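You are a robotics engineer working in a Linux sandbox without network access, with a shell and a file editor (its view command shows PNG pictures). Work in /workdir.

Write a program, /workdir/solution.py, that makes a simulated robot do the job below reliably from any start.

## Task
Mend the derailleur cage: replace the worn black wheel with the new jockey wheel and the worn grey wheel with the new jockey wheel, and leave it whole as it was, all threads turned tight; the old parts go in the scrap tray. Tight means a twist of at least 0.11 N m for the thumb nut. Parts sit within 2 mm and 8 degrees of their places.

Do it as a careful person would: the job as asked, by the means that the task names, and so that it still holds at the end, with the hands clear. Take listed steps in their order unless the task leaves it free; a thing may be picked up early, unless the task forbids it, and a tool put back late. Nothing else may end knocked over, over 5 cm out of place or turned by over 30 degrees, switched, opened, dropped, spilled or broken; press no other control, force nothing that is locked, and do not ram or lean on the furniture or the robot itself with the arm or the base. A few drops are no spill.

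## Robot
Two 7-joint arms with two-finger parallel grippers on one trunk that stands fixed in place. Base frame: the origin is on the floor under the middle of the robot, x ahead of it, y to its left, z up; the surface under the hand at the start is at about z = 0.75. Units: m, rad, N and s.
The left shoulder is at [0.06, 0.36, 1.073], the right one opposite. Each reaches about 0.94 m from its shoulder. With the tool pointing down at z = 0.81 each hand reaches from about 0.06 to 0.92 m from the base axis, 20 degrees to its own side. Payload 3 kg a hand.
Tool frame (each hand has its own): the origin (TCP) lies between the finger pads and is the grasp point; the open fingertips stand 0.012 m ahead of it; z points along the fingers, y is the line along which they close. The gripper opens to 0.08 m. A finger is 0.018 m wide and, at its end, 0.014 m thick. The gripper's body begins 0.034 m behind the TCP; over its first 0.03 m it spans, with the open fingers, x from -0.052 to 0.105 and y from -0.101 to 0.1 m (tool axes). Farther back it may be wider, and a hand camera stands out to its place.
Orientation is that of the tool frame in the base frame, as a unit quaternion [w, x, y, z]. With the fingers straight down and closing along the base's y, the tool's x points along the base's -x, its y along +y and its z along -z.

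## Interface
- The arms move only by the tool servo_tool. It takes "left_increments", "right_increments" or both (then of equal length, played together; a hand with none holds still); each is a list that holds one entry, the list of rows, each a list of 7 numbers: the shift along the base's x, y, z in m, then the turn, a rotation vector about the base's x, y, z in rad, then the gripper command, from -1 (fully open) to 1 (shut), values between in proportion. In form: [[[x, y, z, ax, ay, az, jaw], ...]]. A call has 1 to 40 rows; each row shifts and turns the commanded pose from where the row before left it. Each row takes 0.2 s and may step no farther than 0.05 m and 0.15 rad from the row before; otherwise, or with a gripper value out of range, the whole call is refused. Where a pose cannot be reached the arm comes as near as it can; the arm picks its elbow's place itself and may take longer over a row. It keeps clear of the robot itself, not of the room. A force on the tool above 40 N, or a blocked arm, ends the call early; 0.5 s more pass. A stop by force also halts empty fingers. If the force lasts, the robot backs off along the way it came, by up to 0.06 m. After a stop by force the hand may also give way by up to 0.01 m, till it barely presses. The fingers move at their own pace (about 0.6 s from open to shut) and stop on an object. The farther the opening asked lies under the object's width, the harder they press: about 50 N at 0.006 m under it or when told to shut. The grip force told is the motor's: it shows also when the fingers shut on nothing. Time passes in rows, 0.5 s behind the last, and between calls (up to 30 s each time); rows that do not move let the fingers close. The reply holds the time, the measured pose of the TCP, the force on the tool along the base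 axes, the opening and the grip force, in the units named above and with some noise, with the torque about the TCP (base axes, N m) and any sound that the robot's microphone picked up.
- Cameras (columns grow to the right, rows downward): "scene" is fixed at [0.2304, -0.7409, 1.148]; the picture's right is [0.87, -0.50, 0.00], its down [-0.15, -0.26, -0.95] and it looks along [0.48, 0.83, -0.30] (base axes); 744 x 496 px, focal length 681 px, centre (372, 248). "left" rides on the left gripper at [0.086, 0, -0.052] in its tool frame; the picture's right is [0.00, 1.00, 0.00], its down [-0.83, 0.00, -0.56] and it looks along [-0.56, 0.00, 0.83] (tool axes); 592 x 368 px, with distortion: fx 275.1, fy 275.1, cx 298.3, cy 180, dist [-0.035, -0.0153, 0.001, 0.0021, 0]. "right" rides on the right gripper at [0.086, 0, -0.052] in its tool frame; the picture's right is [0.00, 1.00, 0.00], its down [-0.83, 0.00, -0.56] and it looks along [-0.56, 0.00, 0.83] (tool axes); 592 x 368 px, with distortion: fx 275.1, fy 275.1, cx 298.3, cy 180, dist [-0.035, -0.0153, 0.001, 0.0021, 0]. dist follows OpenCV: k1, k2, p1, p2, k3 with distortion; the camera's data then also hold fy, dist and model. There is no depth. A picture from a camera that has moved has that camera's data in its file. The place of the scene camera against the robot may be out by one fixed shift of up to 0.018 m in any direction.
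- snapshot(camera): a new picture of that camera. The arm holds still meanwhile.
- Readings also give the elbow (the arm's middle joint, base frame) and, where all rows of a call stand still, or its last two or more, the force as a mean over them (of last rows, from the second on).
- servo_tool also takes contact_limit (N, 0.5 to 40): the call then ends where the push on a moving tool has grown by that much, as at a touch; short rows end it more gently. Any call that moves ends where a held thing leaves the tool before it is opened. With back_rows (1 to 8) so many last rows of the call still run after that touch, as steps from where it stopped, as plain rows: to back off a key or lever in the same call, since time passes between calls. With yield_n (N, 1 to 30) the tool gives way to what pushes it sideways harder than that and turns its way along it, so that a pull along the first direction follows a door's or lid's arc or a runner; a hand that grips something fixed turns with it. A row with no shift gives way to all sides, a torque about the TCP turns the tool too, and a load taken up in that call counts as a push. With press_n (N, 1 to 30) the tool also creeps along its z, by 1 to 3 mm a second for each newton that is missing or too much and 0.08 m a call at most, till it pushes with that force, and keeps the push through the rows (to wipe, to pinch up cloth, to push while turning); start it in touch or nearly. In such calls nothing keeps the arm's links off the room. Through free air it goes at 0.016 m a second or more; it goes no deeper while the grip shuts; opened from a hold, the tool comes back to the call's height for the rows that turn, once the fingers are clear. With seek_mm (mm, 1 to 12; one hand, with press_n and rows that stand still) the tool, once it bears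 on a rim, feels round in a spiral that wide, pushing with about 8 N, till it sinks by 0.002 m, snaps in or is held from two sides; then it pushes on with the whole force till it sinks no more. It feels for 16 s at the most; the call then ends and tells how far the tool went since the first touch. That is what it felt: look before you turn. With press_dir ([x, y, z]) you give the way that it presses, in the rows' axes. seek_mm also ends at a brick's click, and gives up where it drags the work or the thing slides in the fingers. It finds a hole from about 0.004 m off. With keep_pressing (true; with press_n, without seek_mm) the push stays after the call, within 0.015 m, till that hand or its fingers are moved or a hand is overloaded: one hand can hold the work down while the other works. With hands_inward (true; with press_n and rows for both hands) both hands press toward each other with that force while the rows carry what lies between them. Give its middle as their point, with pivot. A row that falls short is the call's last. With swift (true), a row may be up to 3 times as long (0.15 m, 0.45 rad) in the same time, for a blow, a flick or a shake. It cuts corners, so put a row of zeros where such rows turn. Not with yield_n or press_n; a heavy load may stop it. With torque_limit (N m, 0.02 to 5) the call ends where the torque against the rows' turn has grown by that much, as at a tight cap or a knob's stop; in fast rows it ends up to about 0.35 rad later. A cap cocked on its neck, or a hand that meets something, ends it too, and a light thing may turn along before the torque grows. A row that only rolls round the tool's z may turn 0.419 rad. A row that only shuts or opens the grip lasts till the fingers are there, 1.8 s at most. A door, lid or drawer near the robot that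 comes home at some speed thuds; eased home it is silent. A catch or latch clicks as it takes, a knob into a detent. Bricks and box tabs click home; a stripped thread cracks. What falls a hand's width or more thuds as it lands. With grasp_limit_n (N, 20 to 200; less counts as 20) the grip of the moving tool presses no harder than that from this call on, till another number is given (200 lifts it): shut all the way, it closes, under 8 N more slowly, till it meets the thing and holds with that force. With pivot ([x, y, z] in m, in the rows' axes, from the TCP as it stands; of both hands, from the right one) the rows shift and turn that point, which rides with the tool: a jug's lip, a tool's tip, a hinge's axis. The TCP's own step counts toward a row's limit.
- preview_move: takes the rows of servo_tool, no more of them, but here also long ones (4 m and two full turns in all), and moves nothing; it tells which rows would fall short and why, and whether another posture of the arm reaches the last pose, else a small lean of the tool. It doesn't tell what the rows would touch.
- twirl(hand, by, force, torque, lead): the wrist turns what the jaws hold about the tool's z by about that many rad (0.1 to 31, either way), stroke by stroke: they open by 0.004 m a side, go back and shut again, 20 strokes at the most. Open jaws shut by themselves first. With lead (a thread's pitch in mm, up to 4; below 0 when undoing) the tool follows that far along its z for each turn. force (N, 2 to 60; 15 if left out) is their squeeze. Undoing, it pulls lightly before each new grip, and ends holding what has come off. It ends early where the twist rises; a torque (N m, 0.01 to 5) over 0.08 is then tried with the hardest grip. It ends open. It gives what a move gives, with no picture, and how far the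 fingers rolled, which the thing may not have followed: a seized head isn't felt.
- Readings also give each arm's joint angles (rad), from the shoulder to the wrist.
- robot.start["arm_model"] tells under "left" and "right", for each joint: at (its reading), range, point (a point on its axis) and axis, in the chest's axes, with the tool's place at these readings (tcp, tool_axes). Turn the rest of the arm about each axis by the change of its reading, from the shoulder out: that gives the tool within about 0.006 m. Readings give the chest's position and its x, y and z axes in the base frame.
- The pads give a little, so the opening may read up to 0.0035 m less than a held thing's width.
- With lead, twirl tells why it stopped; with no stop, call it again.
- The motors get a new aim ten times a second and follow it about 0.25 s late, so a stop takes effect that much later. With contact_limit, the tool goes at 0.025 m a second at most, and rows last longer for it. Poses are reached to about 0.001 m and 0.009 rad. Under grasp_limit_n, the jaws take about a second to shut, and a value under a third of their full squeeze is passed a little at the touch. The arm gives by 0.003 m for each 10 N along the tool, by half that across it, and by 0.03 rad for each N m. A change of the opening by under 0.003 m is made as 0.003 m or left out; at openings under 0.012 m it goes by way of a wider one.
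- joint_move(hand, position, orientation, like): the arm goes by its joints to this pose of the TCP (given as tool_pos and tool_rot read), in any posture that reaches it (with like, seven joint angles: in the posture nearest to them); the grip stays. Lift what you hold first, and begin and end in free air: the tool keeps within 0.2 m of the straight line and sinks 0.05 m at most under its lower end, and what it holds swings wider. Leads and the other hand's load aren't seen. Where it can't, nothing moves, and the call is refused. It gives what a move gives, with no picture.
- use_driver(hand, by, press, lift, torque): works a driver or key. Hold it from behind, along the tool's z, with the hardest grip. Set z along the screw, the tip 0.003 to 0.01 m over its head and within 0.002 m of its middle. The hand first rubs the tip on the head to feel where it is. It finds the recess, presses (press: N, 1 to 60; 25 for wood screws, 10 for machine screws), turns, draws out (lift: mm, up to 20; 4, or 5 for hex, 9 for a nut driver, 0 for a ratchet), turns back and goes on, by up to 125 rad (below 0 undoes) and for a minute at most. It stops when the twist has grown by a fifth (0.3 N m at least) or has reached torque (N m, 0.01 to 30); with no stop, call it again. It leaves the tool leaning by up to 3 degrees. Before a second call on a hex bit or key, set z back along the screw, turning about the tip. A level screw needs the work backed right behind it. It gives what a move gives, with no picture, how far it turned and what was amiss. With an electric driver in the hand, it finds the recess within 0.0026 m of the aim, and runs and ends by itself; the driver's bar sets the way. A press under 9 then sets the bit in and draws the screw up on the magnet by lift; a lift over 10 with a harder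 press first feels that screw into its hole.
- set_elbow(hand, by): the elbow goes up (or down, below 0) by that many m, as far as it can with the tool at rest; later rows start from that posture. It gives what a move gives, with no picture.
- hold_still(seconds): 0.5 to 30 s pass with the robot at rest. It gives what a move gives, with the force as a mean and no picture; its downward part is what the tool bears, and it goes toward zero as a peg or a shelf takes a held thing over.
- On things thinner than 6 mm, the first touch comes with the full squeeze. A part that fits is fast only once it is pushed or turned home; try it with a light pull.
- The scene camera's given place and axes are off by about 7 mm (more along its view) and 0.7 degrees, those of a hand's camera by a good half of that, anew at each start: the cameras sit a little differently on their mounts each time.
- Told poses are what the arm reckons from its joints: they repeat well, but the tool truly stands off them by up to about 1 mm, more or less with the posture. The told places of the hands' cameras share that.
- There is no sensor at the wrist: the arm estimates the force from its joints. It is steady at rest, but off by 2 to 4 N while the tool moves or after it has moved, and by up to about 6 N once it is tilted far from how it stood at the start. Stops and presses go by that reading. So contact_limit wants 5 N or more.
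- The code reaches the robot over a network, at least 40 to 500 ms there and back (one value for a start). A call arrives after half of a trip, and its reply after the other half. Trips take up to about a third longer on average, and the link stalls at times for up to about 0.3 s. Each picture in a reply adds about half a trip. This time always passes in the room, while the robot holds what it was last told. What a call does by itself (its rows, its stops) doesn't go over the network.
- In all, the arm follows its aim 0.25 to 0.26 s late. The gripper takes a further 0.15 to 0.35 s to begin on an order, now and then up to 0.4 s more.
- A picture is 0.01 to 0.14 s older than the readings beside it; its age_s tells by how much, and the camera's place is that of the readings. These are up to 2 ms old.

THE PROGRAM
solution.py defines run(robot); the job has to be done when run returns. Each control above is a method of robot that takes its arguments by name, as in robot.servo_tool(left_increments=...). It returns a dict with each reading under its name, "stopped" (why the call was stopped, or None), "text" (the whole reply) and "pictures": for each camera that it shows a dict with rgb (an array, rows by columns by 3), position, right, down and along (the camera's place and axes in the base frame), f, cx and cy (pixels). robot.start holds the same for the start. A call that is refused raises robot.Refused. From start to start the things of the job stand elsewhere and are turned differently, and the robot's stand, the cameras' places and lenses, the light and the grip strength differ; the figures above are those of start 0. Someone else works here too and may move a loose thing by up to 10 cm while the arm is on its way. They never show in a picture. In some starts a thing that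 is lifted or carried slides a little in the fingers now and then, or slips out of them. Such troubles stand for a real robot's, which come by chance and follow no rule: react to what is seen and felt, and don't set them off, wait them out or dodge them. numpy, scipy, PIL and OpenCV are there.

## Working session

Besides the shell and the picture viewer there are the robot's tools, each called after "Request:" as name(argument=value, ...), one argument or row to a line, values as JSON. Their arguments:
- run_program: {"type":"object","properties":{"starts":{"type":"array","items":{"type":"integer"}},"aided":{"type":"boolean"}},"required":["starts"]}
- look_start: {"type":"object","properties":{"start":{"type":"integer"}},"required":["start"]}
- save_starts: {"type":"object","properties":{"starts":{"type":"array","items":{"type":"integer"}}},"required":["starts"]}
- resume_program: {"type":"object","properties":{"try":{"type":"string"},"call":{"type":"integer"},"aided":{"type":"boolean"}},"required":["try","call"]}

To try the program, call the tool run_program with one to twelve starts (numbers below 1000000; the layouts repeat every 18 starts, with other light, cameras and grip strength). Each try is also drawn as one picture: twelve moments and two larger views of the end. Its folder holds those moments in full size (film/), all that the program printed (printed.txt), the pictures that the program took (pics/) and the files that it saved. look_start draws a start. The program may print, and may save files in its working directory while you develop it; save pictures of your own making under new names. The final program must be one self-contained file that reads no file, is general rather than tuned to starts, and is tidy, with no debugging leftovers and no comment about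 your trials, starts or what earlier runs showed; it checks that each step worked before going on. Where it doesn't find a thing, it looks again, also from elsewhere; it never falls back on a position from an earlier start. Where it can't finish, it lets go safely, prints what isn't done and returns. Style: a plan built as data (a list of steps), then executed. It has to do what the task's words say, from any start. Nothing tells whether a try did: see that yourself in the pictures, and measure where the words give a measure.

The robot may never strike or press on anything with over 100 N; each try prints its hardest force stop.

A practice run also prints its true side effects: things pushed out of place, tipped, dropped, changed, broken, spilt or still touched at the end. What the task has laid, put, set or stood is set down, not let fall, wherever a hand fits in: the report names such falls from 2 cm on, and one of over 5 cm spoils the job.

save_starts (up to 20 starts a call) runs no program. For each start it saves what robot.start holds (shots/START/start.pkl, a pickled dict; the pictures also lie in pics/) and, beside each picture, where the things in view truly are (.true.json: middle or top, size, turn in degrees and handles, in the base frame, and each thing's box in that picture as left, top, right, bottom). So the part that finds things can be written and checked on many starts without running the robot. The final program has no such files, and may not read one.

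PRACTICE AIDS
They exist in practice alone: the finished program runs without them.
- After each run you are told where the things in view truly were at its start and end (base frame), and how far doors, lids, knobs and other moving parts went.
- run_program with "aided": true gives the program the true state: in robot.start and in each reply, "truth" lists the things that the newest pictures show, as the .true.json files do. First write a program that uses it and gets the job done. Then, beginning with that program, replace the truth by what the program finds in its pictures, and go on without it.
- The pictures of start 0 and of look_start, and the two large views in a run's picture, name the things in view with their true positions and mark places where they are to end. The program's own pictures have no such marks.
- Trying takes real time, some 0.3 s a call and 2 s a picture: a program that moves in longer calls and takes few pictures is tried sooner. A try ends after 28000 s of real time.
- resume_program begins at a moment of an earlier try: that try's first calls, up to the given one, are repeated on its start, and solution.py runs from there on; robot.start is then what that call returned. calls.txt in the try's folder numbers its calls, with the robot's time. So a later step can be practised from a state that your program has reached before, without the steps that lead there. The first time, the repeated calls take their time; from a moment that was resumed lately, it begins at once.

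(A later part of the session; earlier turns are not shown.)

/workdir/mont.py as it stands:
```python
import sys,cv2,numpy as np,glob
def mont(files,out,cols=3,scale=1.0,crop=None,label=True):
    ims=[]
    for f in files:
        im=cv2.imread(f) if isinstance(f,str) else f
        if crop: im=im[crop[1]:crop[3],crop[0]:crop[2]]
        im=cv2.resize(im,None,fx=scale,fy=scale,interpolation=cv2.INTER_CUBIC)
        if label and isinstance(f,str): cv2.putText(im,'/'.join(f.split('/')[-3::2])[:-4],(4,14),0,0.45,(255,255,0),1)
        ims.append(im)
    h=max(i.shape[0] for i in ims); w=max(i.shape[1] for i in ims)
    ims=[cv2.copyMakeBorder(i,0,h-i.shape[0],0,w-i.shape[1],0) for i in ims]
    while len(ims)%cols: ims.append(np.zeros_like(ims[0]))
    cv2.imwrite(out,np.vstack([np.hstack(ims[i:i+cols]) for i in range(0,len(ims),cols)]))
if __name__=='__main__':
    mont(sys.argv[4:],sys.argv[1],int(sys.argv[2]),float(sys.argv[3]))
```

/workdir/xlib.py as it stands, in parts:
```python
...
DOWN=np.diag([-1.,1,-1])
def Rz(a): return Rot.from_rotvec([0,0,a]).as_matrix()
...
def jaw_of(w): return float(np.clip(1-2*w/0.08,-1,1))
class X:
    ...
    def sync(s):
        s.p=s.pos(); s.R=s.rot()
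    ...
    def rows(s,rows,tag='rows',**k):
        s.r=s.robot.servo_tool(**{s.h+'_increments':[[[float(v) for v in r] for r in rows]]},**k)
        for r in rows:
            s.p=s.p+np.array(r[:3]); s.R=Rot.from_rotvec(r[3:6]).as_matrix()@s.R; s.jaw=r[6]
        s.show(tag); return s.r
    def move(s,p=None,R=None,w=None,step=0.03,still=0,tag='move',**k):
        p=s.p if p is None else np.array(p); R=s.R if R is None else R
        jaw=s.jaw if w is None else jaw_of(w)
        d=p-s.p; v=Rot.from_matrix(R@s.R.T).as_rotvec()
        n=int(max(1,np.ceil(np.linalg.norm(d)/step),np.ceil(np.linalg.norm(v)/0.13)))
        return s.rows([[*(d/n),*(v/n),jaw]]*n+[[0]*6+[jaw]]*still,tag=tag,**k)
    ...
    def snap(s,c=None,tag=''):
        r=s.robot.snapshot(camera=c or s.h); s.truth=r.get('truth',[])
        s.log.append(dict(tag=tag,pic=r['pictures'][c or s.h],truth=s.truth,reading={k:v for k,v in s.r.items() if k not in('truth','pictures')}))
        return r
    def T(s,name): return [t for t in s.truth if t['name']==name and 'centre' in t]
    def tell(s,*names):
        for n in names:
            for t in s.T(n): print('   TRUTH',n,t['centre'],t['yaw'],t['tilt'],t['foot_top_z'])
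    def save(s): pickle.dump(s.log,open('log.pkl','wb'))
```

View /workdir/tmp/a.png

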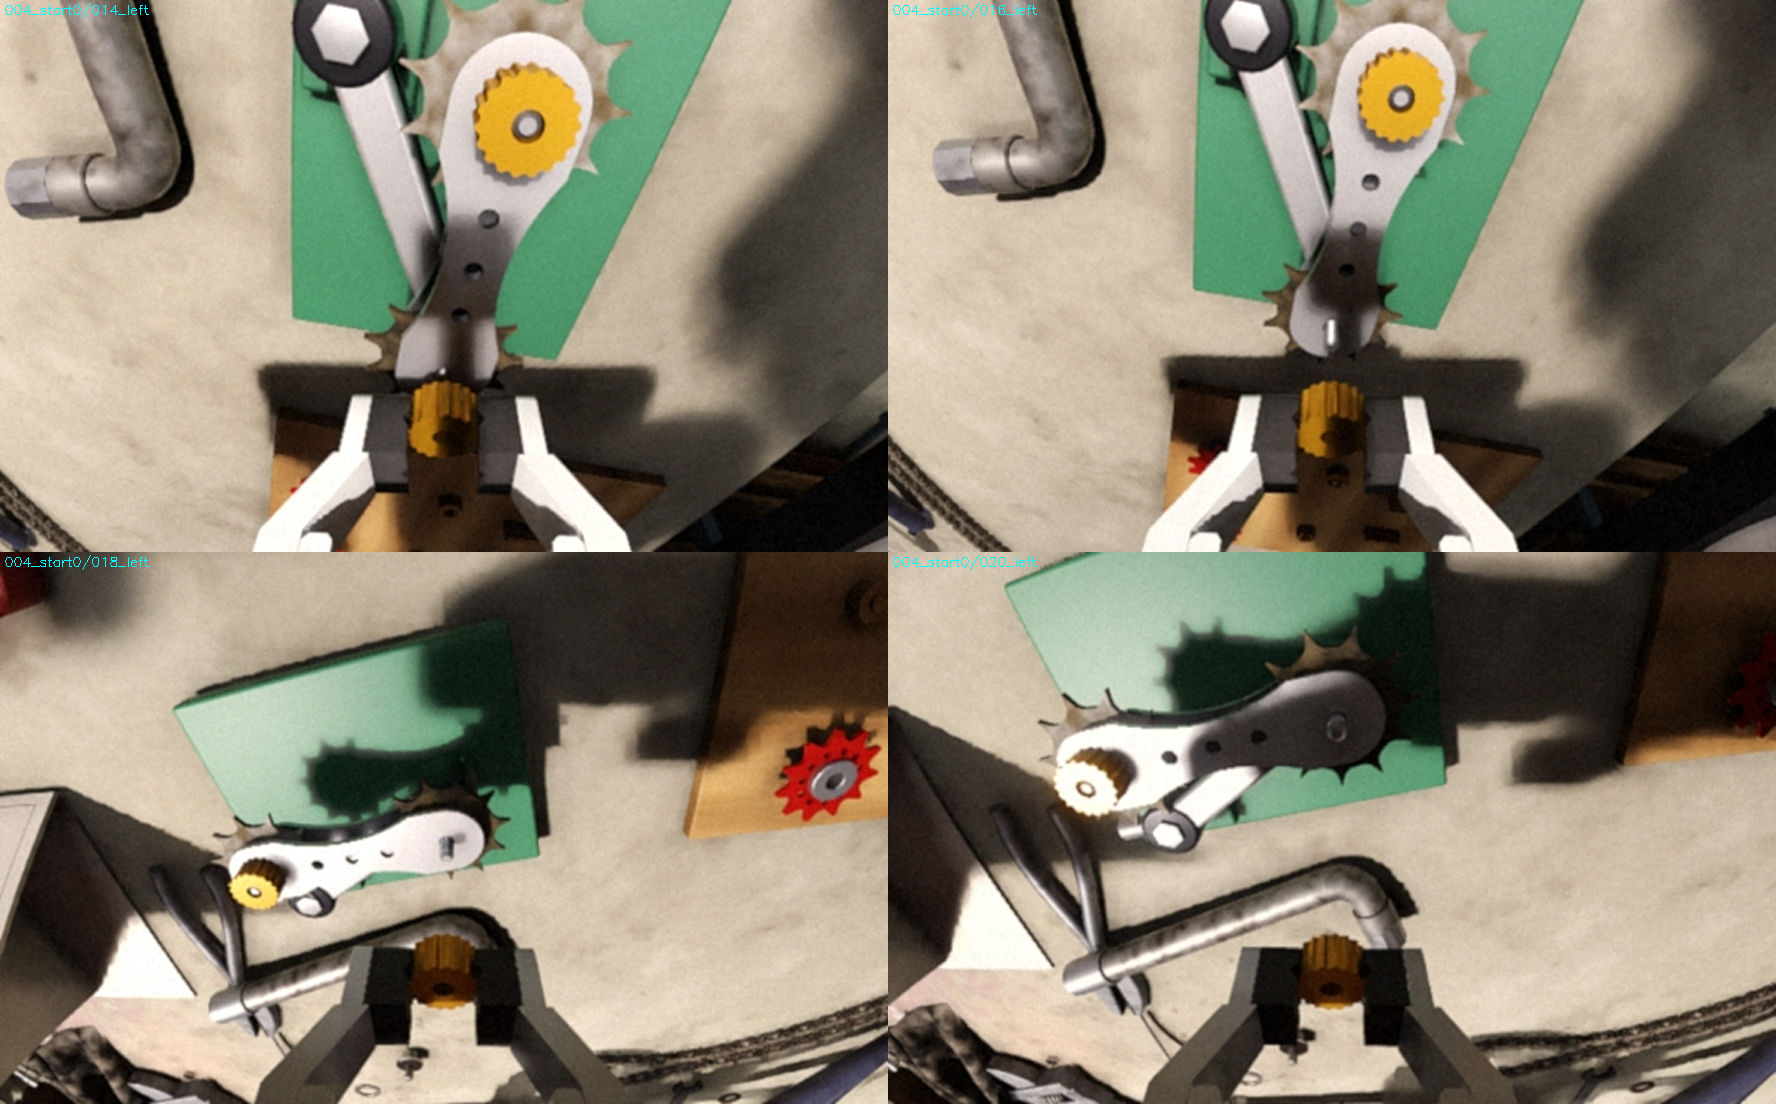

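```bash
cd /workdir && cat >> xlib.py <<'EOF'
def yawR(a): return Rz(a)@DOWN
def wrap(a): return (a+np.pi)%(2*np.pi)-np.pi
def roll_rows(a,jaw,mx=0.41):
    n=int(np.ceil(abs(a)/mx)); return [[0,0,0,0,0,a/n,jaw]]*n
def perp_yaw(axis_yaw,near=0.0):
    # tool x along axis
    c=[axis_yaw+k*np.pi for k in range(-3,4)]
    return min(c,key=lambda a:abs(a-near))
EOF
cat > solution.py <<'EOF'
import sys; sys.path.insert(0,'/workdir')
from xlib import *
def run(robot):
    x=X(robot)
    def j7(): return x.r['left_joint angles'][6]
    def roll(a):
        x.rows(roll_rows(a,x.jaw),tag='roll')
    nuts=[np.array(t['centre']) for t in x.T('thumb nut')]
    b=x.T('jockey wheel board')[0]; bc=np.array(b['centre']); by=np.radians(b['yaw'])
    B=lambda u,v,z: np.array([*(bc[:2]+Rz(by)[:2,:2]@[u,v]),z])
    tray=np.array(x.T('scrap tray')[0]['centre'])
    rp=np.array(robot.start['right_tool_pos']); d=np.array([0.35,-0.45,1.1])-rp
    robot.servo_tool(right_increments=[[[*map(float,d/12),0,0,0,-1]]*12])
    for k,n in enumerate(nuts):
        x.move([n[0],n[1],0.87],DOWN,w=0.03)
        roll(-3.0-j7())
        x.move([n[0],n[1],0.8315],step=0.01,still=2)
        op=jaw_of(0.027)
        for i in range(10):
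            x.rows([[0]*6+[1]]+roll_rows(4.5,1)+[[0]*6+[1]],tag='turn',grasp_limit_n=200 if i==0 else 20)
            if i in(0,4,8,9): x.snap(); x.tell('thumb nut','rear derailleur')
            if i<9: x.rows([[0]*6+[op]]+roll_rows(-4.5,op)+[[0,0,0.00057,0,0,0,op]],tag='back')
        x.move(x.p+[0,0,0.015],step=0.005,contact_limit=8); x.snap(); x.tell('thumb nut','rear derailleur')
        x.move(x.p+[0,0,0.01])
        roll(0.3-j7())
        p=B(-0.046+0.092*k,-0.085,0.80)
        x.move([p[0],p[1],0.85],DOWN); x.move(p); x.move([p[0],p[1],0.775],step=0.01)
        x.move([p[0],p[1],0.76],contact_limit=5,step=0.002); x.sync(); x.snap(); x.tell('thumb nut')
        x.move(w=0.035); x.move(x.p+[0,0,0.03]); x.snap(); x.tell('thumb nut')
        x.move(x.p+[0,0,0.06])
    x.snap(); 
    x.move([nuts[0][0],nuts[0][1],0.87]); x.snap()
    pl=x.T('cage plate')[0]; pc=np.array(pl['centre']); py=np.radians(pl['yaw'])
    R=yawR(perp_yaw(py,-0.5))
    x.move([pc[0],pc[1],0.85],R,w=0.03,still=2); x.snap()
    x.move([pc[0],pc[1],0.8235],step=0.01,still=2); x.snap()
    x.move(w=0,grasp_limit_n=200); x.snap(); x.tell('cage plate','rear derailleur')
    x.move(x.p+[0,0,0.02],step=0.004,contact_limit=10); x.snap(); x.tell('cage plate','rear derailleur')
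    x.move(x.p+[0,0,0.02]); x.snap()
    p=B(0,-0.03,0.86); R2=yawR(perp_yaw(by,perp_yaw(py,-0.5)))
    x.move(p,R2); x.move([p[0],p[1],0.79]); x.snap()
    x.move([p[0],p[1],0.765],contact_limit=5,step=0.002); x.sync(); x.snap(); x.tell('cage plate')
    x.move(w=0.035); x.move(x.p+[0,0,0.03]); x.snap(); x.tell('cage plate')
    x.move(x.p+[0,0,0.06])
    x.move([pc[0],pc[1],0.87],R,w=0.07); x.snap()
    for name in ['worn black wheel','worn grey wheel']:
        w=np.array(x.T(name)[0]['centre'])
        x.move([w[0],w[1],0.85],R,w=0.065,still=2); x.snap()
        x.move([w[0],w[1],0.8175],step=0.01,contact_limit=10); x.snap()
        x.move(w=0); x.snap(); x.tell(name,'rear derailleur')
        x.move(x.p+[0,0,0.025],step=0.004,contact_limit=15); x.snap(); x.tell(name,'rear derailleur')
        x.move(x.p+[0,0,0.02])
        t=x.T('scrap tray'); 
        p=tray+[0,0.032 if 'black' in name else -0.032,0]
        x.move([p[0],p[1],0.86],yawR(0)); x.snap(); x.move([p[0],p[1],0.785]);x.move([p[0],p[1],0.76],contact_limit=5,step=0.002); x.sync(); x.snap(); x.tell(name,'scrap tray')
        x.move(w=0.056); x.move(x.p+[0,0,0.10]); x.snap(); x.tell(name,'scrap tray')
        x.move([pc[0],pc[1],0.87],R,w=0.07); x.snap()
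    for a in [0,np.pi/2,-np.pi/2]:
        RR=yawR(perp_yaw(py,-0.5)+a)
        x.move(pc+[0,0,0.04]-RR[:,0]*0.05,RR,still=2); x.snap(tag='geo')
        x.move(pc+[0,0,0.04]+RR[:,0]*0.01,RR,still=2); x.snap(tag='geo')
    x.save()
EOF
```

```text
(no output)
```

Request:
run_program(
  starts=[0,4,10],
  aided=true,
)

```text
start 0: the program ran to its end; ended at 298 s after 153 calls; force stops 0; side effects: none; picture: runs/005_start0/film.png
truly, at the start (base frame, m): rear derailleur middle [0.669, 0.159, 0.789], turned -77.0 degrees; new jockey wheel middle [0.641, 0.465, 0.771], turned -81.0 degrees; new jockey wheel middle [0.654, 0.374, 0.771], turned -81.0 degrees; cage plate middle [0.669, 0.159, 0.817], turned -77.0 degrees; thumb nut middle [0.661, 0.195, 0.823], turned -77.0 degrees; thumb nut middle [0.677, 0.123, 0.823], turned -77.0 degrees; worn black wheel middle [0.661, 0.194, 0.81], turned -77.0 degrees; worn grey wheel middle [0.678, 0.122, 0.81], turned -77.0 degrees; scrap tray top [0.536, -0.055, 0.754], turned -83.0 degrees; derailleur leaflet middle [0.788, -0.223, 0.883], turned -86.0 degrees; scrap tray middle [0.536, -0.055, 0.764], turned -83.0 degrees; jockey wheel board middle [0.563, 0.408, 0.76], turned -81.0 degrees; pliers middle [0.823, 0.035, 0.755], turned -83.0 degrees; pliers handle middle [0.831, 0.039, 0.755], turned to -0.0 degrees (shut -6.0, open 32.0); box spanner middle [0.825, 0.132, 0.767], turned -66.0 degrees
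truly, at the end (base frame, m): rear derailleur middle [0.67, 0.16, 0.789], turned -77.0 degrees; new jockey wheel middle [0.641, 0.465, 0.771], turned -82.0 degrees; new jockey wheel middle [0.654, 0.374, 0.771], turned -82.0 degrees; cage plate middle [0.533, 0.403, 0.768], turned -82.0 degrees; thumb nut middle [0.471, 0.441, 0.764], turned -66.0 degrees; thumb nut middle [0.488, 0.35, 0.764], turned 21.0 degrees; worn black wheel middle [0.538, -0.024, 0.758], turned -1.0 degrees; worn grey wheel middle [0.535, -0.086, 0.758], turned -1.0 degrees; scrap tray top [0.536, -0.053, 0.754], turned -83.0 degrees; box spanner middle [0.825, 0.132, 0.767], turned -66.0 degrees; pliers handle middle [0.831, 0.039, 0.755], turned to -0.0 degrees (shut -6.0, open 32.0); pliers middle [0.823, 0.035, 0.755], turned -83.0 degrees; scrap tray middle [0.536, -0.053, 0.764], turned -83.0 degrees; jockey wheel board middle [0.563, 0.408, 0.76], turned -82.0 degrees; ninth length of chain middle [0.966, 0.312, 0.754], turned to -0.0 degrees (shut -100.0, open 100.0); tenth length of chain middle [0.994, 0.293, 0.754], turned to -0.0 degrees (shut -100.0, open 100.0)
truly, parts that move: pliers handle turns from -6 (shut) to 32 (open) degrees: -0 at the start, -0 to -0 on the way, -0 at the end; ninth length of chain turns from -100 (shut) to 100 (open) degrees: -0 at the start, -0 to -0 on the way, -0 at the end; second length of chain turns from -100 (shut) to 100 (open) degrees: -0 at the start, -0 to -0 on the way, -0 at the end; third length of chain turns from -100 (shut) to 100 (open) degrees: -0 at the start, -0 to -0 on the way, -0 at the end; derailleur cage turns from 0 (shut) to 70 (open) degrees: -0 at the start, -0 to -0 on the way, -0 at the end; fourth length of chain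 turns from -100 (shut) to 100 (open) degrees: 0 at the start, 0 to 0 on the way, 0 at the end; eighteenth length of chain turns from -100 (shut) to 100 (open) degrees: 0 at the start, 0 to 0 on the way, 0 at the end; nineteenth length of chain turns from -100 (shut) to 100 (open) degrees: 0 at the start, 0 to 0 on the way, 0 at the end
 F [-0.1, 0.0, 0.5] T [0.01, -0.04, -0.08] w 0.0467 50.1 j7 0.801 None []
move rt 710 t 271.8 p [0.5362, -0.0874, 0.7893] err [ 0.2 -0.4  4.3] rerr [-0.012 -0.002 -0.006] F [-0.2, 1.5, 7.7] T [-0.42, 0.13, 0.13] w 0.0467 49.9 j7 0.799 None []
move rt 713 t 273.1 p [0.536, -0.0877, 0.7896] err [ 0.  -0.7 29.6] rerr [-0.008 -0.002 -0.004] F [1.3, 0.1, 3.1] T [-0.14, 0.17, 0.05] w 0.0467 50.6 j7 0.803 stopped in row 3 (left hand): the force on the tool changed by as much as was asked; the commanded pose now lies on the row's line, as far along as the tool got ["stopped in row 3 (left hand): the force on the tool changed by as much as was asked; the commanded pose now lies on the row's line, as far along as the tool got"]
   TRUTH worn grey wheel [0.537, -0.088, 0.782] 0.0 0 [0.777, 0.787]
   TRUTH scrap tray [0.536, -0.05, 0.764] -83.0 0 [0.75, 0.778]
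move rt 718 t 274.8 p [0.5359, -0.0868, 0.7895] err [-0.1  0.9 -0.1] rerr [ 0.006  0.002 -0.002] F [0.7, -1.4, 4.1] T [-0.03, 0.07, 0.05] w 0.0559 0.0 j7 0.805 None []
move rt 720 t 276.3 p [0.5357, -0.0865, 0.8893] err [-0.3  1.2 -0.3] rerr [ 0.01   0.004 -0.   ] F [0.3, -0.6, -0.3] T [0.02, 0.15, -0.02] w 0.0559 0.2 j7 0.796 None []
   TRUTH worn grey wheel [0.535, -0.086, 0.758] -1.0 0 [0.754, 0.763]
   TRUTH scrap tray [0.536, -0.053, 0.764] -83.0 0 [0.75, 0.778]
move rt 725 t 279.6 p [0.6692, 0.1609, 0.8695] err [ 0.2  0.9 -0.5] rerr [ 0.005 -0.004 -0.002] F [-1.5, -0.9, 0.2] T [0.07, -0.21, 0.06] w 0.0699 0.1 j7 -0.901 None []
move rt 728 t 281.4 p [0.6797, 0.1117, 0.8564] err [-0.5  0.4 -0.6] rerr [ 0.006 -0.005  0.001] F [1.0, -0.1, 0.4] T [-0.08, 0.16, 0.07] w 0.0699 0.0 j7 -0.824 None []
move rt 731 t 283.4 p [0.6663, 0.1705, 0.8563] err [-0.5  0.8 -0.7] rerr [ 0.006 -0.005  0.001] F [2.1, -1.7, 0.9] T [0.07, 0.18, 0.07] w 0.0699 0.1 j7 -0.902 None []
move rt 737 t 287.5 p [0.7171, 0.1715, 0.8558] err [-0.6  0.3 -1.2] rerr [0.009 0.005 0.006] F [-1.4, -0.7, 0.2] T [0.01, -0.13, 0.12] w 0.0699 0.0 j7 0.494 None []
move rt 740 t 289.5 p [0.6587, 0.1581, 0.856] err [-0.6  0.3 -1. ] rerr [0.009 0.005 0.004] F [1.8, -0.4, 0.5] T [-0.12, 0.15, -0.06] w 0.0699 0.0 j7 0.543 None []
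move rt 749 t 295.9 p [0.6191, 0.1487, 0.8562] err [-1.2 -0.1 -0.8] rerr [-0.005 -0.007  0.002] F [0.7, 0.0, 0.3] T [-0.04, 0.2, 0.02] w 0.0699 0.0 j7 -2.269 None []
move rt 752 t 298.0 p [0.6772, 0.162, 0.8558] err [-1.5 -0.2 -1.2] rerr [-0.005 -0.007  0.002] F [0.3, -0.6, 0.0] T [-0.03, -0.09, 0.02] w 0.0699 0.0 j7 -2.332 None []

start 4: the program ran to its end; ended at 281 s after 153 calls; force stops 0; side effects: none; picture: runs/005_start4/film.png
truly, at the start (base frame, m): rear derailleur middle [0.572, 0.203, 0.789], turned -113.0 degrees; new jockey wheel middle [0.616, 0.495, 0.771], turned -78.0 degrees; new jockey wheel middle [0.634, 0.404, 0.771], turned -78.0 degrees; cage plate middle [0.572, 0.203, 0.817], turned -113.0 degrees; thumb nut middle [0.586, 0.237, 0.823], turned -113.0 degrees; thumb nut middle [0.557, 0.169, 0.823], turned -113.0 degrees; worn black wheel middle [0.586, 0.237, 0.81], turned -113.0 degrees; worn grey wheel middle [0.557, 0.168, 0.81], turned -113.0 degrees; scrap tray top [0.541, -0.036, 0.754], turned -82.0 degrees; scrap tray middle [0.541, -0.036, 0.764], turned -82.0 degrees; jockey wheel board middle [0.542, 0.433, 0.76], turned -78.0 degrees; derailleur leaflet middle [0.752, -0.199, 0.883], turned -83.0 degrees
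truly, at the end (base frame, m): rear derailleur middle [0.572, 0.204, 0.789], turned -113.0 degrees; new jockey wheel middle [0.616, 0.495, 0.771], turned -78.0 degrees; new jockey wheel middle [0.634, 0.404, 0.771], turned -78.0 degrees; cage plate middle [0.513, 0.426, 0.767], turned -78.0 degrees; thumb nut middle [0.45, 0.461, 0.764], turned -66.0 degrees; thumb nut middle [0.468, 0.371, 0.764], turned -111.0 degrees; worn black wheel middle [0.544, -0.003, 0.758], turned 0.0 degrees; worn grey wheel middle [0.543, -0.068, 0.758], turned 0.0 degrees; scrap tray top [0.541, -0.033, 0.754], turned -82.0 degrees; box spanner middle [0.826, 0.156, 0.767], turned -64.0 degrees; jockey wheel board middle [0.542, 0.433, 0.76], turned -78.0 degrees; scrap tray middle [0.541, -0.033, 0.764], turned -82.0 degrees; pliers handle middle [0.834, 0.064, 0.755], turned to -0.0 degrees (shut -6.0, open 32.0); pliers middle [0.827, 0.059, 0.755], turned -82.0 degrees; crank bolt middle [0.955, 0.191, 0.761], turned -82.0 degrees; wire offcut middle [0.963, 0.098, 0.752], turned -82.0 degrees
truly, parts that move: spare pedal platform turns from 0 (shut) to 360 (open) degrees: 0 at the start, 0 to 0 on the way, 0 at the end; pliers handle turns from -6 (shut) to 32 (open) degrees: -0 at the start, -0 to -0 on the way, -0 at the end; ninth length of chain turns from -100 (shut) to 100 (open) degrees: -0 at the start, -0 to -0 on the way, -0 at the end; second length of chain turns from -100 (shut) to 100 (open) degrees: -0 at the start, -0 to -0 on the way, -0 at the end; derailleur cage turns from 0 (shut) to 70 (open) degrees: -0 at the start, -0 to -0 on the way, -0 at the end; third length of chain turns from -100 (shut) to 100 (open) degrees: -0 at the start, -0 to -0 on the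 way, -0 at the end; fourth length of chain turns from -100 (shut) to 100 (open) degrees: 0 at the start, 0 to 0 on the way, 0 at the end; fifth length of chain turns from -100 (shut) to 100 (open) degrees: -0 at the start, -0 to -0 on the way, -0 at the end
r [-0.006 -0.004  0.   ] F [0.1, 1.7, 1.1] T [-0.02, -0.05, -0.01] w 0.0468 49.0 j7 0.709 None []
move rt 673 t 256.7 p [0.5431, -0.0688, 0.7887] err [ 2.1 -0.8  3.7] rerr [-0.02  -0.006 -0.002] F [-0.2, 5.6, 8.5] T [-0.54, 0.3, 0.07] w 0.0468 48.7 j7 0.7 None []
move rt 676 t 258.0 p [0.5429, -0.0688, 0.7892] err [ 1.9 -0.8 29.2] rerr [-0.018 -0.01  -0.002] F [0.2, 3.7, 2.8] T [-0.29, 0.32, 0.19] w 0.0468 48.4 j7 0.702 stopped in row 3 (left hand): the force on the tool changed by as much as was asked; the commanded pose now lies on the row's line, as far along as the tool got ["stopped in row 3 (left hand): the force on the tool changed by as much as was asked; the commanded pose now lies on the row's line, as far along as the tool got"]
   TRUTH worn grey wheel [0.544, -0.068, 0.782] 0.0 1 [0.777, 0.787]
   TRUTH scrap tray [0.541, -0.031, 0.764] -82.0 0 [0.75, 0.778]
move rt 679 t 259.1 p [0.5424, -0.0678, 0.7895] err [-0.5  1.   0.3] rerr [0.012 0.006 0.008] F [0.6, 4.0, 4.0] T [-0.6, 0.28, 0.04] w 0.0568 0.1 j7 0.714 None []
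move rt 682 t 260.5 p [0.5409, -0.0672, 0.8876] err [-2.   1.6 -1.6] rerr [0.018 0.006 0.006] F [1.2, 0.1, 0.3] T [0.12, 0.28, 0.17] w 0.0568 0.0 j7 0.721 None []
   TRUTH worn grey wheel [0.543, -0.068, 0.758] 0.0 0 [0.754, 0.763]
   TRUTH scrap tray [0.541, -0.033, 0.764] -82.0 0 [0.75, 0.778]
move rt 687 t 264.5 p [0.5702, 0.2062, 0.8695] err [-1.8  2.2 -0.5] rerr [-0.001 -0.017  0.003] F [1.3, -0.6, 0.6] T [0.09, 0.29, 0.06] w 0.0696 0.2 j7 -1.59 None []
move rt 690 t 266.0 p [0.5501, 0.1601, 0.8562] err [-2.4  2.1 -0.8] rerr [-0.001 -0.017  0.007] F [0.7, 0.9, 2.2] T [0.11, 0.14, 0.08] w 0.0696 0.0 j7 -1.468 None []
move rt 692 t 267.5 p [0.5738, 0.2149, 0.8557] err [-2.1  1.7 -1.3] rerr [ 0.002 -0.018  0.007] F [0.7, 1.7, -0.2] T [-0.06, 0.16, 0.09] w 0.0696 0.0 j7 -1.59 None []
move rt 697 t 271.3 p [0.6152, 0.1869, 0.8555] err [-2.8  2.4 -1.5] rerr [0.017 0.005 0.003] F [1.2, 2.6, 0.0] T [-0.25, 0.35, 0.14] w 0.0696 0.0 j7 -0.115 None []
move rt 700 t 272.8 p [0.56, 0.2103, 0.8561] err [-2.8  2.4 -0.9] rerr [0.017 0.005 0.003] F [1.1, 1.3, -1.0] T [-0.1, 0.29, 0.12] w 0.0696 0.1 j7 -0.117 None []
move rt 708 t 278.9 p [0.5225, 0.225, 0.8562] err [-3.5  1.5 -0.8] rerr [-0.018 -0.     0.003] F [0.1, 0.9, -0.5] T [0.03, 0.05, -0.06] w 0.0696 0.0 j7 -3.15 None []
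move rt 711 t 280.7 p [0.5781, 0.2016, 0.856] err [-3.1  1.5 -1. ] rerr [-0.018 -0.     0.003] F [1.5, 2.0, -1.4] T [0.09, 0.14, 0.04] w 0.0696 0.1 j7 -3.11 None []

start 10: the program ran to its end; ended at 278 s after 153 calls; force stops 0; side effects: none; picture: runs/005_start10/film.png
truly, at the start (base frame, m): rear derailleur middle [0.625, 0.093, 0.789], turned -96.0 degrees; new jockey wheel middle [0.651, 0.426, 0.771], turned -87.0 degrees; new jockey wheel middle [0.657, 0.333, 0.771], turned -87.0 degrees; cage plate middle [0.625, 0.093, 0.817], turned -96.0 degrees; thumb nut middle [0.629, 0.13, 0.823], turned -96.0 degrees; thumb nut middle [0.621, 0.056, 0.823], turned -96.0 degrees; worn black wheel middle [0.629, 0.129, 0.81], turned -96.0 degrees; worn grey wheel middle [0.621, 0.056, 0.81], turned -96.0 degrees; scrap tray top [0.605, -0.097, 0.754], turned -80.0 degrees; jockey wheel board middle [0.569, 0.375, 0.76], turned -87.0 degrees; scrap tray middle [0.605, -0.097, 0.764], turned -80.0 degrees; derailleur leaflet middle [0.851, -0.275, 0.883], turned -85.0 degrees
truly, at the end (base frame, m): rear derailleur middle [0.625, 0.094, 0.789], turned -96.0 degrees; new jockey wheel middle [0.651, 0.426, 0.771], turned -87.0 degrees; new jockey wheel middle [0.657, 0.333, 0.771], turned -87.0 degrees; cage plate middle [0.54, 0.372, 0.767], turned -87.0 degrees; thumb nut middle [0.483, 0.417, 0.764], turned 22.0 degrees; thumb nut middle [0.487, 0.325, 0.764], turned -68.0 degrees; worn black wheel middle [0.605, -0.064, 0.758], turned 0.0 degrees; worn grey wheel middle [0.606, -0.128, 0.758], turned -1.0 degrees; scrap tray top [0.604, -0.092, 0.754], turned -80.0 degrees; scrap tray middle [0.604, -0.092, 0.764],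 turned -80.0 degrees; box spanner middle [0.882, 0.106, 0.767], turned -62.0 degrees; pliers handle middle [0.894, 0.014, 0.755], turned to -0.0 degrees (shut -6.0, open 32.0); pliers middle [0.887, 0.009, 0.755], turned -80.0 degrees; jockey wheel board middle [0.569, 0.375, 0.76], turned -87.0 degrees; crank bolt middle [1.01, 0.145, 0.761], turned -80.0 degrees; derailleur leaflet middle [0.851, -0.275, 0.883], turned -85.0 degrees
truly, parts that move: pliers handle turns from -6 (shut) to 32 (open) degrees: -0 at the start, -0 to -0 on the way, -0 at the end; derailleur cage turns from 0 (shut) to 70 (open) degrees: -0 at the start, -0 to -0 on the way, -0 at the end; second length of chain turns from -100 (shut) to 100 (open) degrees: -0 at the start, -0 to -0 on the way, -0 at the end; third length of chain turns from -100 (shut) to 100 (open) degrees: -0 at the start, -0 to -0 on the way, -0 at the end; fourth length of chain turns from -100 (shut) to 100 (open) degrees: 0 at the start, 0 to 0 on the way, 0 at the end; fifth length of chain turns from -100 (shut) to 100 (open) degrees: -0 at the start, -0 to -0 on the way, -0 at the end
0.006 -0.    -0.008] F [0.7, 0.7, 1.0] T [0.0, 0.21, 0.01] w 0.0468 49.3 j7 0.756 None []
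move rt 662 t 253.0 p [0.6068, -0.1284, 0.7891] err [1.8 0.6 4.1] rerr [-0.016 -0.004 -0.   ] F [0.4, 0.6, 8.4] T [-0.13, 0.21, -0.07] w 0.0468 49.7 j7 0.759 None []
move rt 665 t 254.1 p [0.6066, -0.1286, 0.7892] err [ 1.6  0.4 29.2] rerr [-0.016 -0.    -0.002] F [1.1, 1.0, 3.4] T [-0.23, 0.13, 0.2] w 0.0468 48.6 j7 0.754 stopped in row 3 (left hand): the force on the tool changed by as much as was asked; the commanded pose now lies on the row's line, as far along as the tool got ["stopped in row 3 (left hand): the force on the tool changed by as much as was asked; the commanded pose now lies on the row's line, as far along as the tool got"]
   TRUTH worn grey wheel [0.608, -0.129, 0.782] -1.0 0 [0.777, 0.787]
   TRUTH scrap tray [0.604, -0.091, 0.764] -80.0 0 [0.75, 0.778]
move rt 670 t 255.7 p [0.6056, -0.1279, 0.7896] err [-1.   0.7  0.4] rerr [0.006 0.002 0.002] F [-0.1, 1.0, 3.9] T [-0.14, 0.19, 0.12] w 0.0558 0.1 j7 0.759 None []
move rt 672 t 257.1 p [0.606, -0.128, 0.8893] err [-0.6  0.6  0.1] rerr [0.006 0.002 0.002] F [1.1, 0.2, -0.4] T [-0.03, 0.2, 0.05] w 0.0558 0.1 j7 0.757 None []
   TRUTH worn grey wheel [0.606, -0.128, 0.758] -1.0 0 [0.754, 0.763]
   TRUTH scrap tray [0.604, -0.092, 0.764] -80.0 0 [0.75, 0.778]
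move rt 677 t 260.5 p [0.6235, 0.0941, 0.8696] err [-1.5  0.1 -0.4] rerr [-0.006 -0.005 -0.   ] F [1.4, -1.0, 1.5] T [0.3, 0.27, 0.08] w 0.0698 0.0 j7 -1.07 None []
move rt 680 t 262.1 p [0.6191, 0.0446, 0.8564] err [-0.7  0.3 -0.6] rerr [-0.004 -0.004  0.006] F [1.3, 0.6, 1.6] T [-0.07, 0.18, 0.03] w 0.0698 0.0 j7 -0.979 None []
move rt 683 t 263.9 p [0.6257, 0.1044, 0.8559] err [-0.3  0.5 -1.1] rerr [-0.004 -0.004  0.006] F [1.1, -0.4, 0.6] T [0.12, 0.19, -0.03] w 0.0698 0.0 j7 -1.073 None []
move rt 688 t 267.6 p [0.6729, 0.0888, 0.856] err [-1.8  0.  -1. ] rerr [ 0.006 -0.    -0.001] F [1.2, 1.1, 0.8] T [-0.04, 0.23, -0.05] w 0.0698 0.0 j7 0.339 None []
move rt 691 t 269.2 p [0.6131, 0.0947, 0.8566] err [-2.  -0.3 -0.4] rerr [ 0.006 -0.    -0.001] F [2.3, 1.0, 0.3] T [0.0, 0.18, 0.22] w 0.0698 0.1 j7 0.372 None []
move rt 699 t 275.4 p [0.5733, 0.1, 0.8562] err [-2.   0.8 -0.8] rerr [-0.004 -0.004 -0.001] F [0.2, -0.7, 0.6] T [0.24, -0.07, 0.06] w 0.0698 0.1 j7 -2.454 None []
move rt 702 t 277.1 p [0.6331, 0.0934, 0.8562] err [-1.8  0.4 -0.8] rerr [-0.004 -0.004 -0.001] F [1.3, 1.1, 1.6] T [-0.04, 0.21, 0.15] w 0.0698 0.0 j7 -2.496 None []
```

```bash
cd /workdir; cut -c1-175 runs/005_start0/printed.txt | sed -e 's/rerr \[[^]]*\]//' | sed -n '1,48p'
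```

```text
move rt 9 t 6.7 p [0.6607, 0.1949, 0.8706] err [-0.3 -0.1  0.6]  F [-0.5, 0.5, 0.7] T [-0.14, 0.05, 0.1] w 0.0294 0.0 j7 0.326 None []
roll rt 13 t 9.3 p [0.6604, 0.1951, 0.8706] err [-0.6  0.1  0.6]  F [0.3, -0.4, 0.5] T [0.11, 0.23, 0.09] w 0.0294 0.1 j7 -2.714 None []
move rt 15 t 11.2 p [0.6604, 0.1951, 0.8323] err [-0.6  0.1  0.8]  F [0.2, -1.2, 2.1] T [0.17, 0.11, 0.05] w 0.0294 0.0 j7 -2.674 None []
turn rt 32 t 14.9 p [0.6608, 0.195, 0.8328] err [-0.2  0.   1.3]  F [-1.1, -1.3, 1.1] T [-0.07, -0.04, 0.06] w 0.0159 49.9 j7 1.34 None []
   TRUTH thumb nut [0.661, 0.195, 0.823] 179.0 0 [0.818, 0.828]
   TRUTH thumb nut [0.677, 0.123, 0.823] -77.0 0 [0.818, 0.828]
   TRUTH rear derailleur [0.669, 0.159, 0.789] -77.0 0 [0.75, 0.827]
back rt 41 t 19.0 p [0.6604, 0.1955, 0.8324] err [-0.6  0.5  0.3]  F [-0.9, -1.2, 1.1] T [0.1, -0.06, 0.02] w 0.027 0.0 j7 -2.681 None []
turn rt 58 t 22.9 p [0.6603, 0.1941, 0.8326] err [-0.7 -0.9  0.5]  F [-2.1, -4.0, 0.4] T [0.09, 0.07, 0.03] w 0.0162 19.3 j7 1.339 None []
back rt 69 t 27.5 p [0.6601, 0.1952, 0.8337] err [-0.9  0.2  1.1]  F [1.5, -0.2, 1.5] T [-0.18, 0.18, 0.09] w 0.0273 0.0 j7 -2.677 None []
turn rt 86 t 31.6 p [0.6604, 0.1944, 0.8339] err [-0.6 -0.6  1.3]  F [-2.6, -3.1, 0.9] T [-0.07, 0.05, 0.12] w 0.0162 19.3 j7 1.346 None []
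back rt 95 t 35.7 p [0.6607, 0.1954, 0.834] err [-0.3  0.4  0.8]  F [0.5, -0.6, 0.1] T [0.07, 0.05, 0.02] w 0.0273 0.1 j7 -2.681 None []
turn rt 113 t 40.3 p [0.6609, 0.1953, 0.8345] err [-0.1  0.3  1.3]  F [-0.6, -0.8, 2.3] T [-0.02, 0.25, 0.1] w 0.0162 19.0 j7 1.34 None []
back rt 120 t 43.9 p [0.6612, 0.1953, 0.8347] err [0.2 0.3 0.9]  F [0.7, 0.4, 0.8] T [-0.14, 0.04, -0.12] w 0.0273 0.0 j7 -2.684 None []
turn rt 135 t 48.0 p [0.6607, 0.1949, 0.8352] err [-0.3 -0.1  1.4]  F [-0.2, -0.4, 2.5] T [-0.12, 0.14, 0.09] w 0.017 15.7 j7 1.342 None []
   TRUTH thumb nut [0.661, 0.195, 0.826] 172.0 0 [0.821, 0.831]
   TRUTH thumb nut [0.677, 0.123, 0.823] -77.0 0 [0.818, 0.828]
   TRUTH rear derailleur [0.669, 0.159, 0.789] -77.0 0 [0.75, 0.827]
back rt 144 t 52.0 p [0.6607, 0.1954, 0.8351] err [-0.3  0.4  0.8]  F [0.8, -1.6, 1.2] T [0.02, 0.16, -0.06] w 0.027 0.0 j7 -2.684 None []
turn rt 158 t 56.0 p [0.6608, 0.1953, 0.8357] err [-0.2  0.3  1.4]  F [-0.4, -0.6, 0.7] T [-0.13, 0.12, 0.14] w 0.0173 19.2 j7 1.339 None []
back rt 165 t 59.7 p [0.6605, 0.1955, 0.836] err [-0.5  0.5  1.1]  F [0.3, -0.2, 0.8] T [-0.17, 0.1, 0.13] w 0.0273 0.2 j7 -2.69 None []
turn rt 181 t 63.8 p [0.6608, 0.1953, 0.8363] err [-0.2  0.3  1.4]  F [-0.3, 0.2, 2.4] T [0.05, 0.06, 0.13] w 0.0162 20.1 j7 1.342 None []
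back rt 188 t 67.7 p [0.6607, 0.1948, 0.8363] err [-0.3 -0.2  0.8]  F [1.5, -0.7, 1.6] T [-0.12, 0.32, 0.0] w 0.0273 0.0 j7 -2.688 None []
turn rt 203 t 71.8 p [0.6606, 0.1951, 0.8366] err [-0.4  0.1  1.1]  F [-0.8, 0.0, 0.2] T [0.06, 0.0, -0.08] w 0.017 18.5 j7 1.344 None []
back rt 210 t 75.3 p [0.661, 0.1958, 0.8374] err [0.  0.8 1.3]  F [-0.4, 0.4, -0.3] T [-0.06, 0.01, 0.05] w 0.027 0.0 j7 -2.69 None []
turn rt 224 t 79.2 p [0.6608, 0.1949, 0.8377] err [-0.2 -0.1  1.6]  F [0.5, 0.3, 0.9] T [0.02, 0.01, 0.09] w 0.0173 19.3 j7 1.346 None []
   TRUTH thumb nut [0.661, 0.195, 0.828] 113.0 0 [0.823, 0.833]
   TRUTH thumb nut [0.677, 0.123, 0.823] -77.0 0 [0.818, 0.828]
   TRUTH rear derailleur [0.669, 0.16, 0.789] -77.0 0 [0.75, 0.827]
back rt 232 t 83.0 p [0.6604, 0.1952, 0.8375] err [-0.6  0.2  0.9]  F [1.0, 0.1, 0.7] T [0.14, 0.09, -0.03] w 0.0273 0.1 j7 -2.693 None []
turn rt 249 t 87.1 p [0.6608, 0.195, 0.8378] err [-0.2  0.   1.2]  F [0.0, -1.0, 0.0] T [0.03, 0.05, -0.04] w 0.0162 20.9 j7 1.339 None []
   TRUTH thumb nut [0.661, 0.196, 0.828] 1.0 0 [0.823, 0.833]
   TRUTH thumb nut [0.677, 0.123, 0.823] -77.0 0 [0.818, 0.828]
   TRUTH rear derailleur [0.669, 0.16, 0.789] -77.0 0 [0.75, 0.827]
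move rt 256 t 89.0 p [0.6604, 0.1953, 0.853] err [-0.6  0.3  1.4]  F [-0.1, -0.4, -1.5] T [-0.03, 0.01, -0.01] w 0.0162 20.8 j7 1.342 None []
   TRUTH thumb nut [0.661, 0.196, 0.844] 1.0 0 [0.839, 0.849]
   TRUTH thumb nut [0.677, 0.123, 0.823] -77.0 0 [0.818, 0.828]
   TRUTH rear derailleur [0.669, 0.16, 0.789] -77.0 0 [0.75, 0.827]
move rt 259 t 90.2 p [0.6602, 0.1953, 0.8625] err [-0.8  0.3  0.9]  F [0.3, -0.2, -0.2] T [-0.17, 0.08, -0.01] w 0.0162 20.4 j7 1.346 None []
roll rt 263 t 91.5 p [0.6604, 0.1955, 0.8624] err [-0.6  0.5  0.8]  F [0.2, -0.3, -0.1] T [0.01, 0.05, -0.07] w 0.0162 20.8 j7 0.408 None []
move rt 271 t 94.5 p [0.4709, 0.4404, 0.8513] err [-1.   0.3  1.3]  F [2.4, -1.1, 0.2] T [0.05, 0.24, 0.01] w 0.0162 20.7 j7 -0.218 None []
move rt 275 t 95.6 p [0.4714, 0.4406, 0.8014] err [-0.5  0.5  1.4]  F [-0.1, 0.3, 1.7] T [-0.2, -0.05, 0.07] w 0.0162 21.0 j7 -0.267 None []
move rt 278 t 96.9 p [0.471, 0.4404, 0.7759] err [-0.9  0.3  0.9]  F [0.6, -0.4, 1.1] T [-0.01, 0.01, 0.13] w 0.0162 21.0 j7 -0.29 None []
move rt 282 t 98.2 p [0.4706, 0.4402, 0.7733] err [-1.3  0.1 13.3]  F [1.4, -0.2, 1.1] T [0.07, 0.15, 0.18] w 0.0162 20.3 j7 -0.29 stopped in row 3 
   TRUTH thumb nut [0.471, 0.441, 0.764] -66.0 0 [0.759, 0.769]
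   TRUTH thumb nut [0.677, 0.123, 0.823] -77.0 0 [0.818, 0.828]
move rt 286 t 99.7 p [0.4707, 0.4402, 0.7733] err [0.1 0.  0. ]  F [1.2, 0.0, 1.2] T [0.06, 0.13, 0.18] w 0.0351 0.0 j7 -0.29 None []
move rt 288 t 100.8 p [0.4709, 0.4405, 0.8028] err [ 0.3  0.3 -0.5]  F [-0.5, -1.0, -0.5] T [-0.08, -0.11, -0.04] w 0.0351 0.1 j7 -0.265 None []
```

```bash
cd /workdir && cut -c1-175 runs/005_start0/printed.txt | sed -e 's/rerr \[[^]]*\]//' -e 's/ T \[[^]]*\]//' -e 's/rt [0-9]* //' | sed -n '106,150p'; ls runs/005_start0/pics | grep png | tr '\n' ' '
```

```text
move t 215.1 p [0.6687, 0.1599, 0.8244] err [-0.3 -0.1  0.9]  F [0.4, -1.3, 2.1] w 0.0165 50.2 j7 -0.88 None []
   TRUTH cage plate [0.669, 0.16, 0.817] -77.0 0 [0.815, 0.818]
   TRUTH rear derailleur [0.669, 0.16, 0.789] -77.0 0 [0.75, 0.827]
move t 217.4 p [0.6688, 0.1599, 0.8441] err [-0.2 -0.1  0.6]  F [1.1, -0.4, -1.6] w 0.0165 49.8 j7 -0.887 None []
   TRUTH cage plate [0.669, 0.16, 0.836] -77.0 0 [0.835, 0.838]
   TRUTH rear derailleur [0.669, 0.16, 0.789] -77.0 0 [0.75, 0.827]
move t 218.6 p [0.6687, 0.1598, 0.8633] err [-0.3 -0.2 -0.2]  F [1.3, -1.1, -0.4] w 0.0165 50.0 j7 -0.894 None []
move t 221.7 p [0.5328, 0.4024, 0.8608] err [-0.6 -0.9  0.8]  F [1.0, -1.0, 0.7] w 0.0165 50.0 j7 -1.431 None []
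move t 223.0 p [0.5328, 0.4024, 0.7905] err [-0.6 -0.9  0.5]  F [-0.5, -0.7, 2.6] w 0.0165 49.9 j7 -1.361 None []
move t 225.7 p [0.5325, 0.4022, 0.7802] err [-0.9 -1.1 15.2]  F [-0.1, -0.3, 2.7] w 0.0165 49.5 j7 -1.351 stopped in ro
   TRUTH cage plate [0.533, 0.402, 0.772] -81.0 0 [0.771, 0.774]
move t 227.4 p [0.533, 0.4028, 0.7799] err [ 0.5  0.6 -0.3]  F [-0.1, -0.8, 2.5] w 0.0346 0.1 j7 -1.353 None []
move t 228.5 p [0.5327, 0.4024, 0.8088] err [ 0.2  0.2 -1.4]  F [1.0, -0.2, 0.7] w 0.0346 0.0 j7 -1.379 None []
   TRUTH cage plate [0.533, 0.403, 0.768] -82.0 35 [0.759, 0.777]
move t 230.2 p [0.5329, 0.4028, 0.8701] err [ 0.4  0.6 -0.1]  F [1.4, -0.6, -1.0] w 0.0346 0.1 j7 -1.449 None []
move t 232.9 p [0.6697, 0.1607, 0.8696] err [ 0.7  0.7 -0.4]  F [-0.7, 0.7, 0.2] w 0.0697 0.0 j7 -0.883 None []
move t 234.8 p [0.6618, 0.1958, 0.8502] err [0.8 0.8 0.2]  F [1.2, -1.2, 1.1] w 0.0645 0.1 j7 -0.929 None []
move t 237.1 p [0.6617, 0.1956, 0.8175] err [ 0.7  0.6 -0. ]  F [0.4, -1.2, 1.6] w 0.0645 0.1 j7 -0.915 None []
move t 239.4 p [0.6613, 0.1954, 0.8174] err [ 0.3  0.4 -0.1]  F [0.3, -0.8, 1.8] w 0.0467 50.0 j7 -0.915 None []
   TRUTH worn black wheel [0.662, 0.195, 0.811] -77.0 0 [0.806, 0.815]
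   TRUTH rear derailleur [0.67, 0.16, 0.789] -77.0 0 [0.75, 0.827]
move t 241.9 p [0.6619, 0.1958, 0.8429] err [0.9 0.8 0.4]  F [0.5, -1.8, -0.8] w 0.0467 50.0 j7 -0.927 None []
   TRUTH worn black wheel [0.662, 0.196, 0.835] -77.0 1 [0.83, 0.84]
   TRUTH rear derailleur [0.67, 0.16, 0.789] -77.0 0 [0.75, 0.827]
move t 243.1 p [0.6618, 0.1959, 0.8623] err [ 0.8  0.9 -0.2]  F [-0.1, -0.9, -0.3] w 0.0467 50.2 j7 -0.935 None []
move t 246.0 p [0.5371, -0.0217, 0.8609] err [1.1 1.3 0.9]  F [1.1, 1.2, 0.8] w 0.0467 50.5 j7 0.731 None []
move t 247.6 p [0.5369, -0.0224, 0.7854] err [0.9 0.6 0.4]  F [0.0, -0.2, 2.2] w 0.0467 49.7 j7 0.757 None []
move t 250.4 p [0.5368, -0.0222, 0.7713] err [ 0.8  0.8 11.3]  F [0.7, 0.3, 0.2] w 0.0467 50.1 j7 0.757 stopped in row 10
   TRUTH worn black wheel [0.538, -0.022, 0.764] 0.0 1 [0.759, 0.769]
   TRUTH scrap tray [0.536, -0.053, 0.764] -83.0 0 [0.75, 0.778]
move t 252.1 p [0.537, -0.0224, 0.7718] err [ 0.2 -0.2  0.5]  F [0.8, 0.1, 0.7] w 0.0559 0.0 j7 0.759 None []
move t 253.6 p [0.5366, -0.0218, 0.8717] err [-0.2  0.4  0.4]  F [0.2, -1.0, -0.3] w 0.0559 0.0 j7 0.737 None []
   TRUTH worn black wheel [0.538, -0.021, 0.758] 0.0 0 [0.754, 0.763]
   TRUTH scrap tray [0.536, -0.05, 0.764] -83.0 0 [0.75, 0.778]
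move t 256.8 p [0.6687, 0.1601, 0.8704] err [-0.3  0.1  0.4]  F [0.2, -0.7, 0.0] w 0.0699 0.0 j7 -0.895 None []
move t 258.7 p [0.6778, 0.1236, 0.8507] err [-0.2  0.6  0.7]  F [0.7, 0.1, 0.7] w 0.0648 0.0 j7 -0.834 None []
move t 261.1 p [0.6774, 0.1234, 0.818] err [-0.6  0.4  0.5]  F [0.0, -0.1, 1.8] w 0.0648 0.1 j7 -0.824 None []
move t 263.3 p [0.6777, 0.1234, 0.8181] err [-0.3  0.4  0.6]  F [-0.1, -0.2, 1.6] w 0.0467 50.2 j7 -0.824 None []
   TRUTH worn grey wheel [0.678, 0.123, 0.811] -77.0 0 [0.806, 0.815]
   TRUTH rear derailleur [0.67, 0.16, 0.789] -77.0 0 [0.75, 0.827]
move t 265.7 p [0.6774, 0.1234, 0.844] err [-0.6  0.4  1.5]  F [1.4, -0.3, -1.5] w 0.0467 49.6 j7 -0.831 None []
   TRUTH worn grey wheel [0.678, 0.123, 0.836] -77.0 0 [0.831, 0.84]
   TRUTH rear derailleur [0.67, 0.16, 0.789] -77.0 0 [0.75, 0.827]
move t 267.1 p [0.6777, 0.1231, 0.8626] err [-0.3  0.1  0.1]  F [0.1, -0.6, -0.5] w 0.0467 50.1 j7 -0.838 None []
move t 270.1 p [0.5359, -0.0872, 0.8613] err [-0.1 -0.2  1.3]  F [-0.1, 0.0, 0.5] w 0.0467 50.1 j7 0.801 None []
000_left.png 000_right.png 000_scene.png 008_left.png 021_left.png 034_left.png 038_left.png 040_left.png 048_left.png 052_left.png 060_left.png 073_left.png 085_left.png 089_left.png 091_left.png 099_left.png 102_left.png 104_left.png 106_left.png 109_left.png 111_left.png 113_left.png 115_left.png 117_left.png 121_left.png 123_left.png 126_left.png 129_left.png 131_left.png 134_left.png 136_left.png 138_left.png 141_left.png 145_left.png 148_left.png 150_left.png 152_left.png 155_left.png 157_left.png 159_left.png 162_left.png 165_left.png 169_left.png 171_left.png 173_left.png 175_left.png 177_left.png 179_left.png 182_left.png 184_left.png 
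```

```bash
cd /workdir && P=runs/005_start0/pics; python3 mont.py tmp/a.png 3 1.0 $(for i in 052 106 109 113 115 121 126 129 131 136 138 145; do echo $P/${i}_left.png; done);  python3 mont.py tmp/b.png 2 1.5 $(for i in 173 175 177 179 182 184; do echo $P/${i}_left.png; done)
```

```text
(no output)
```

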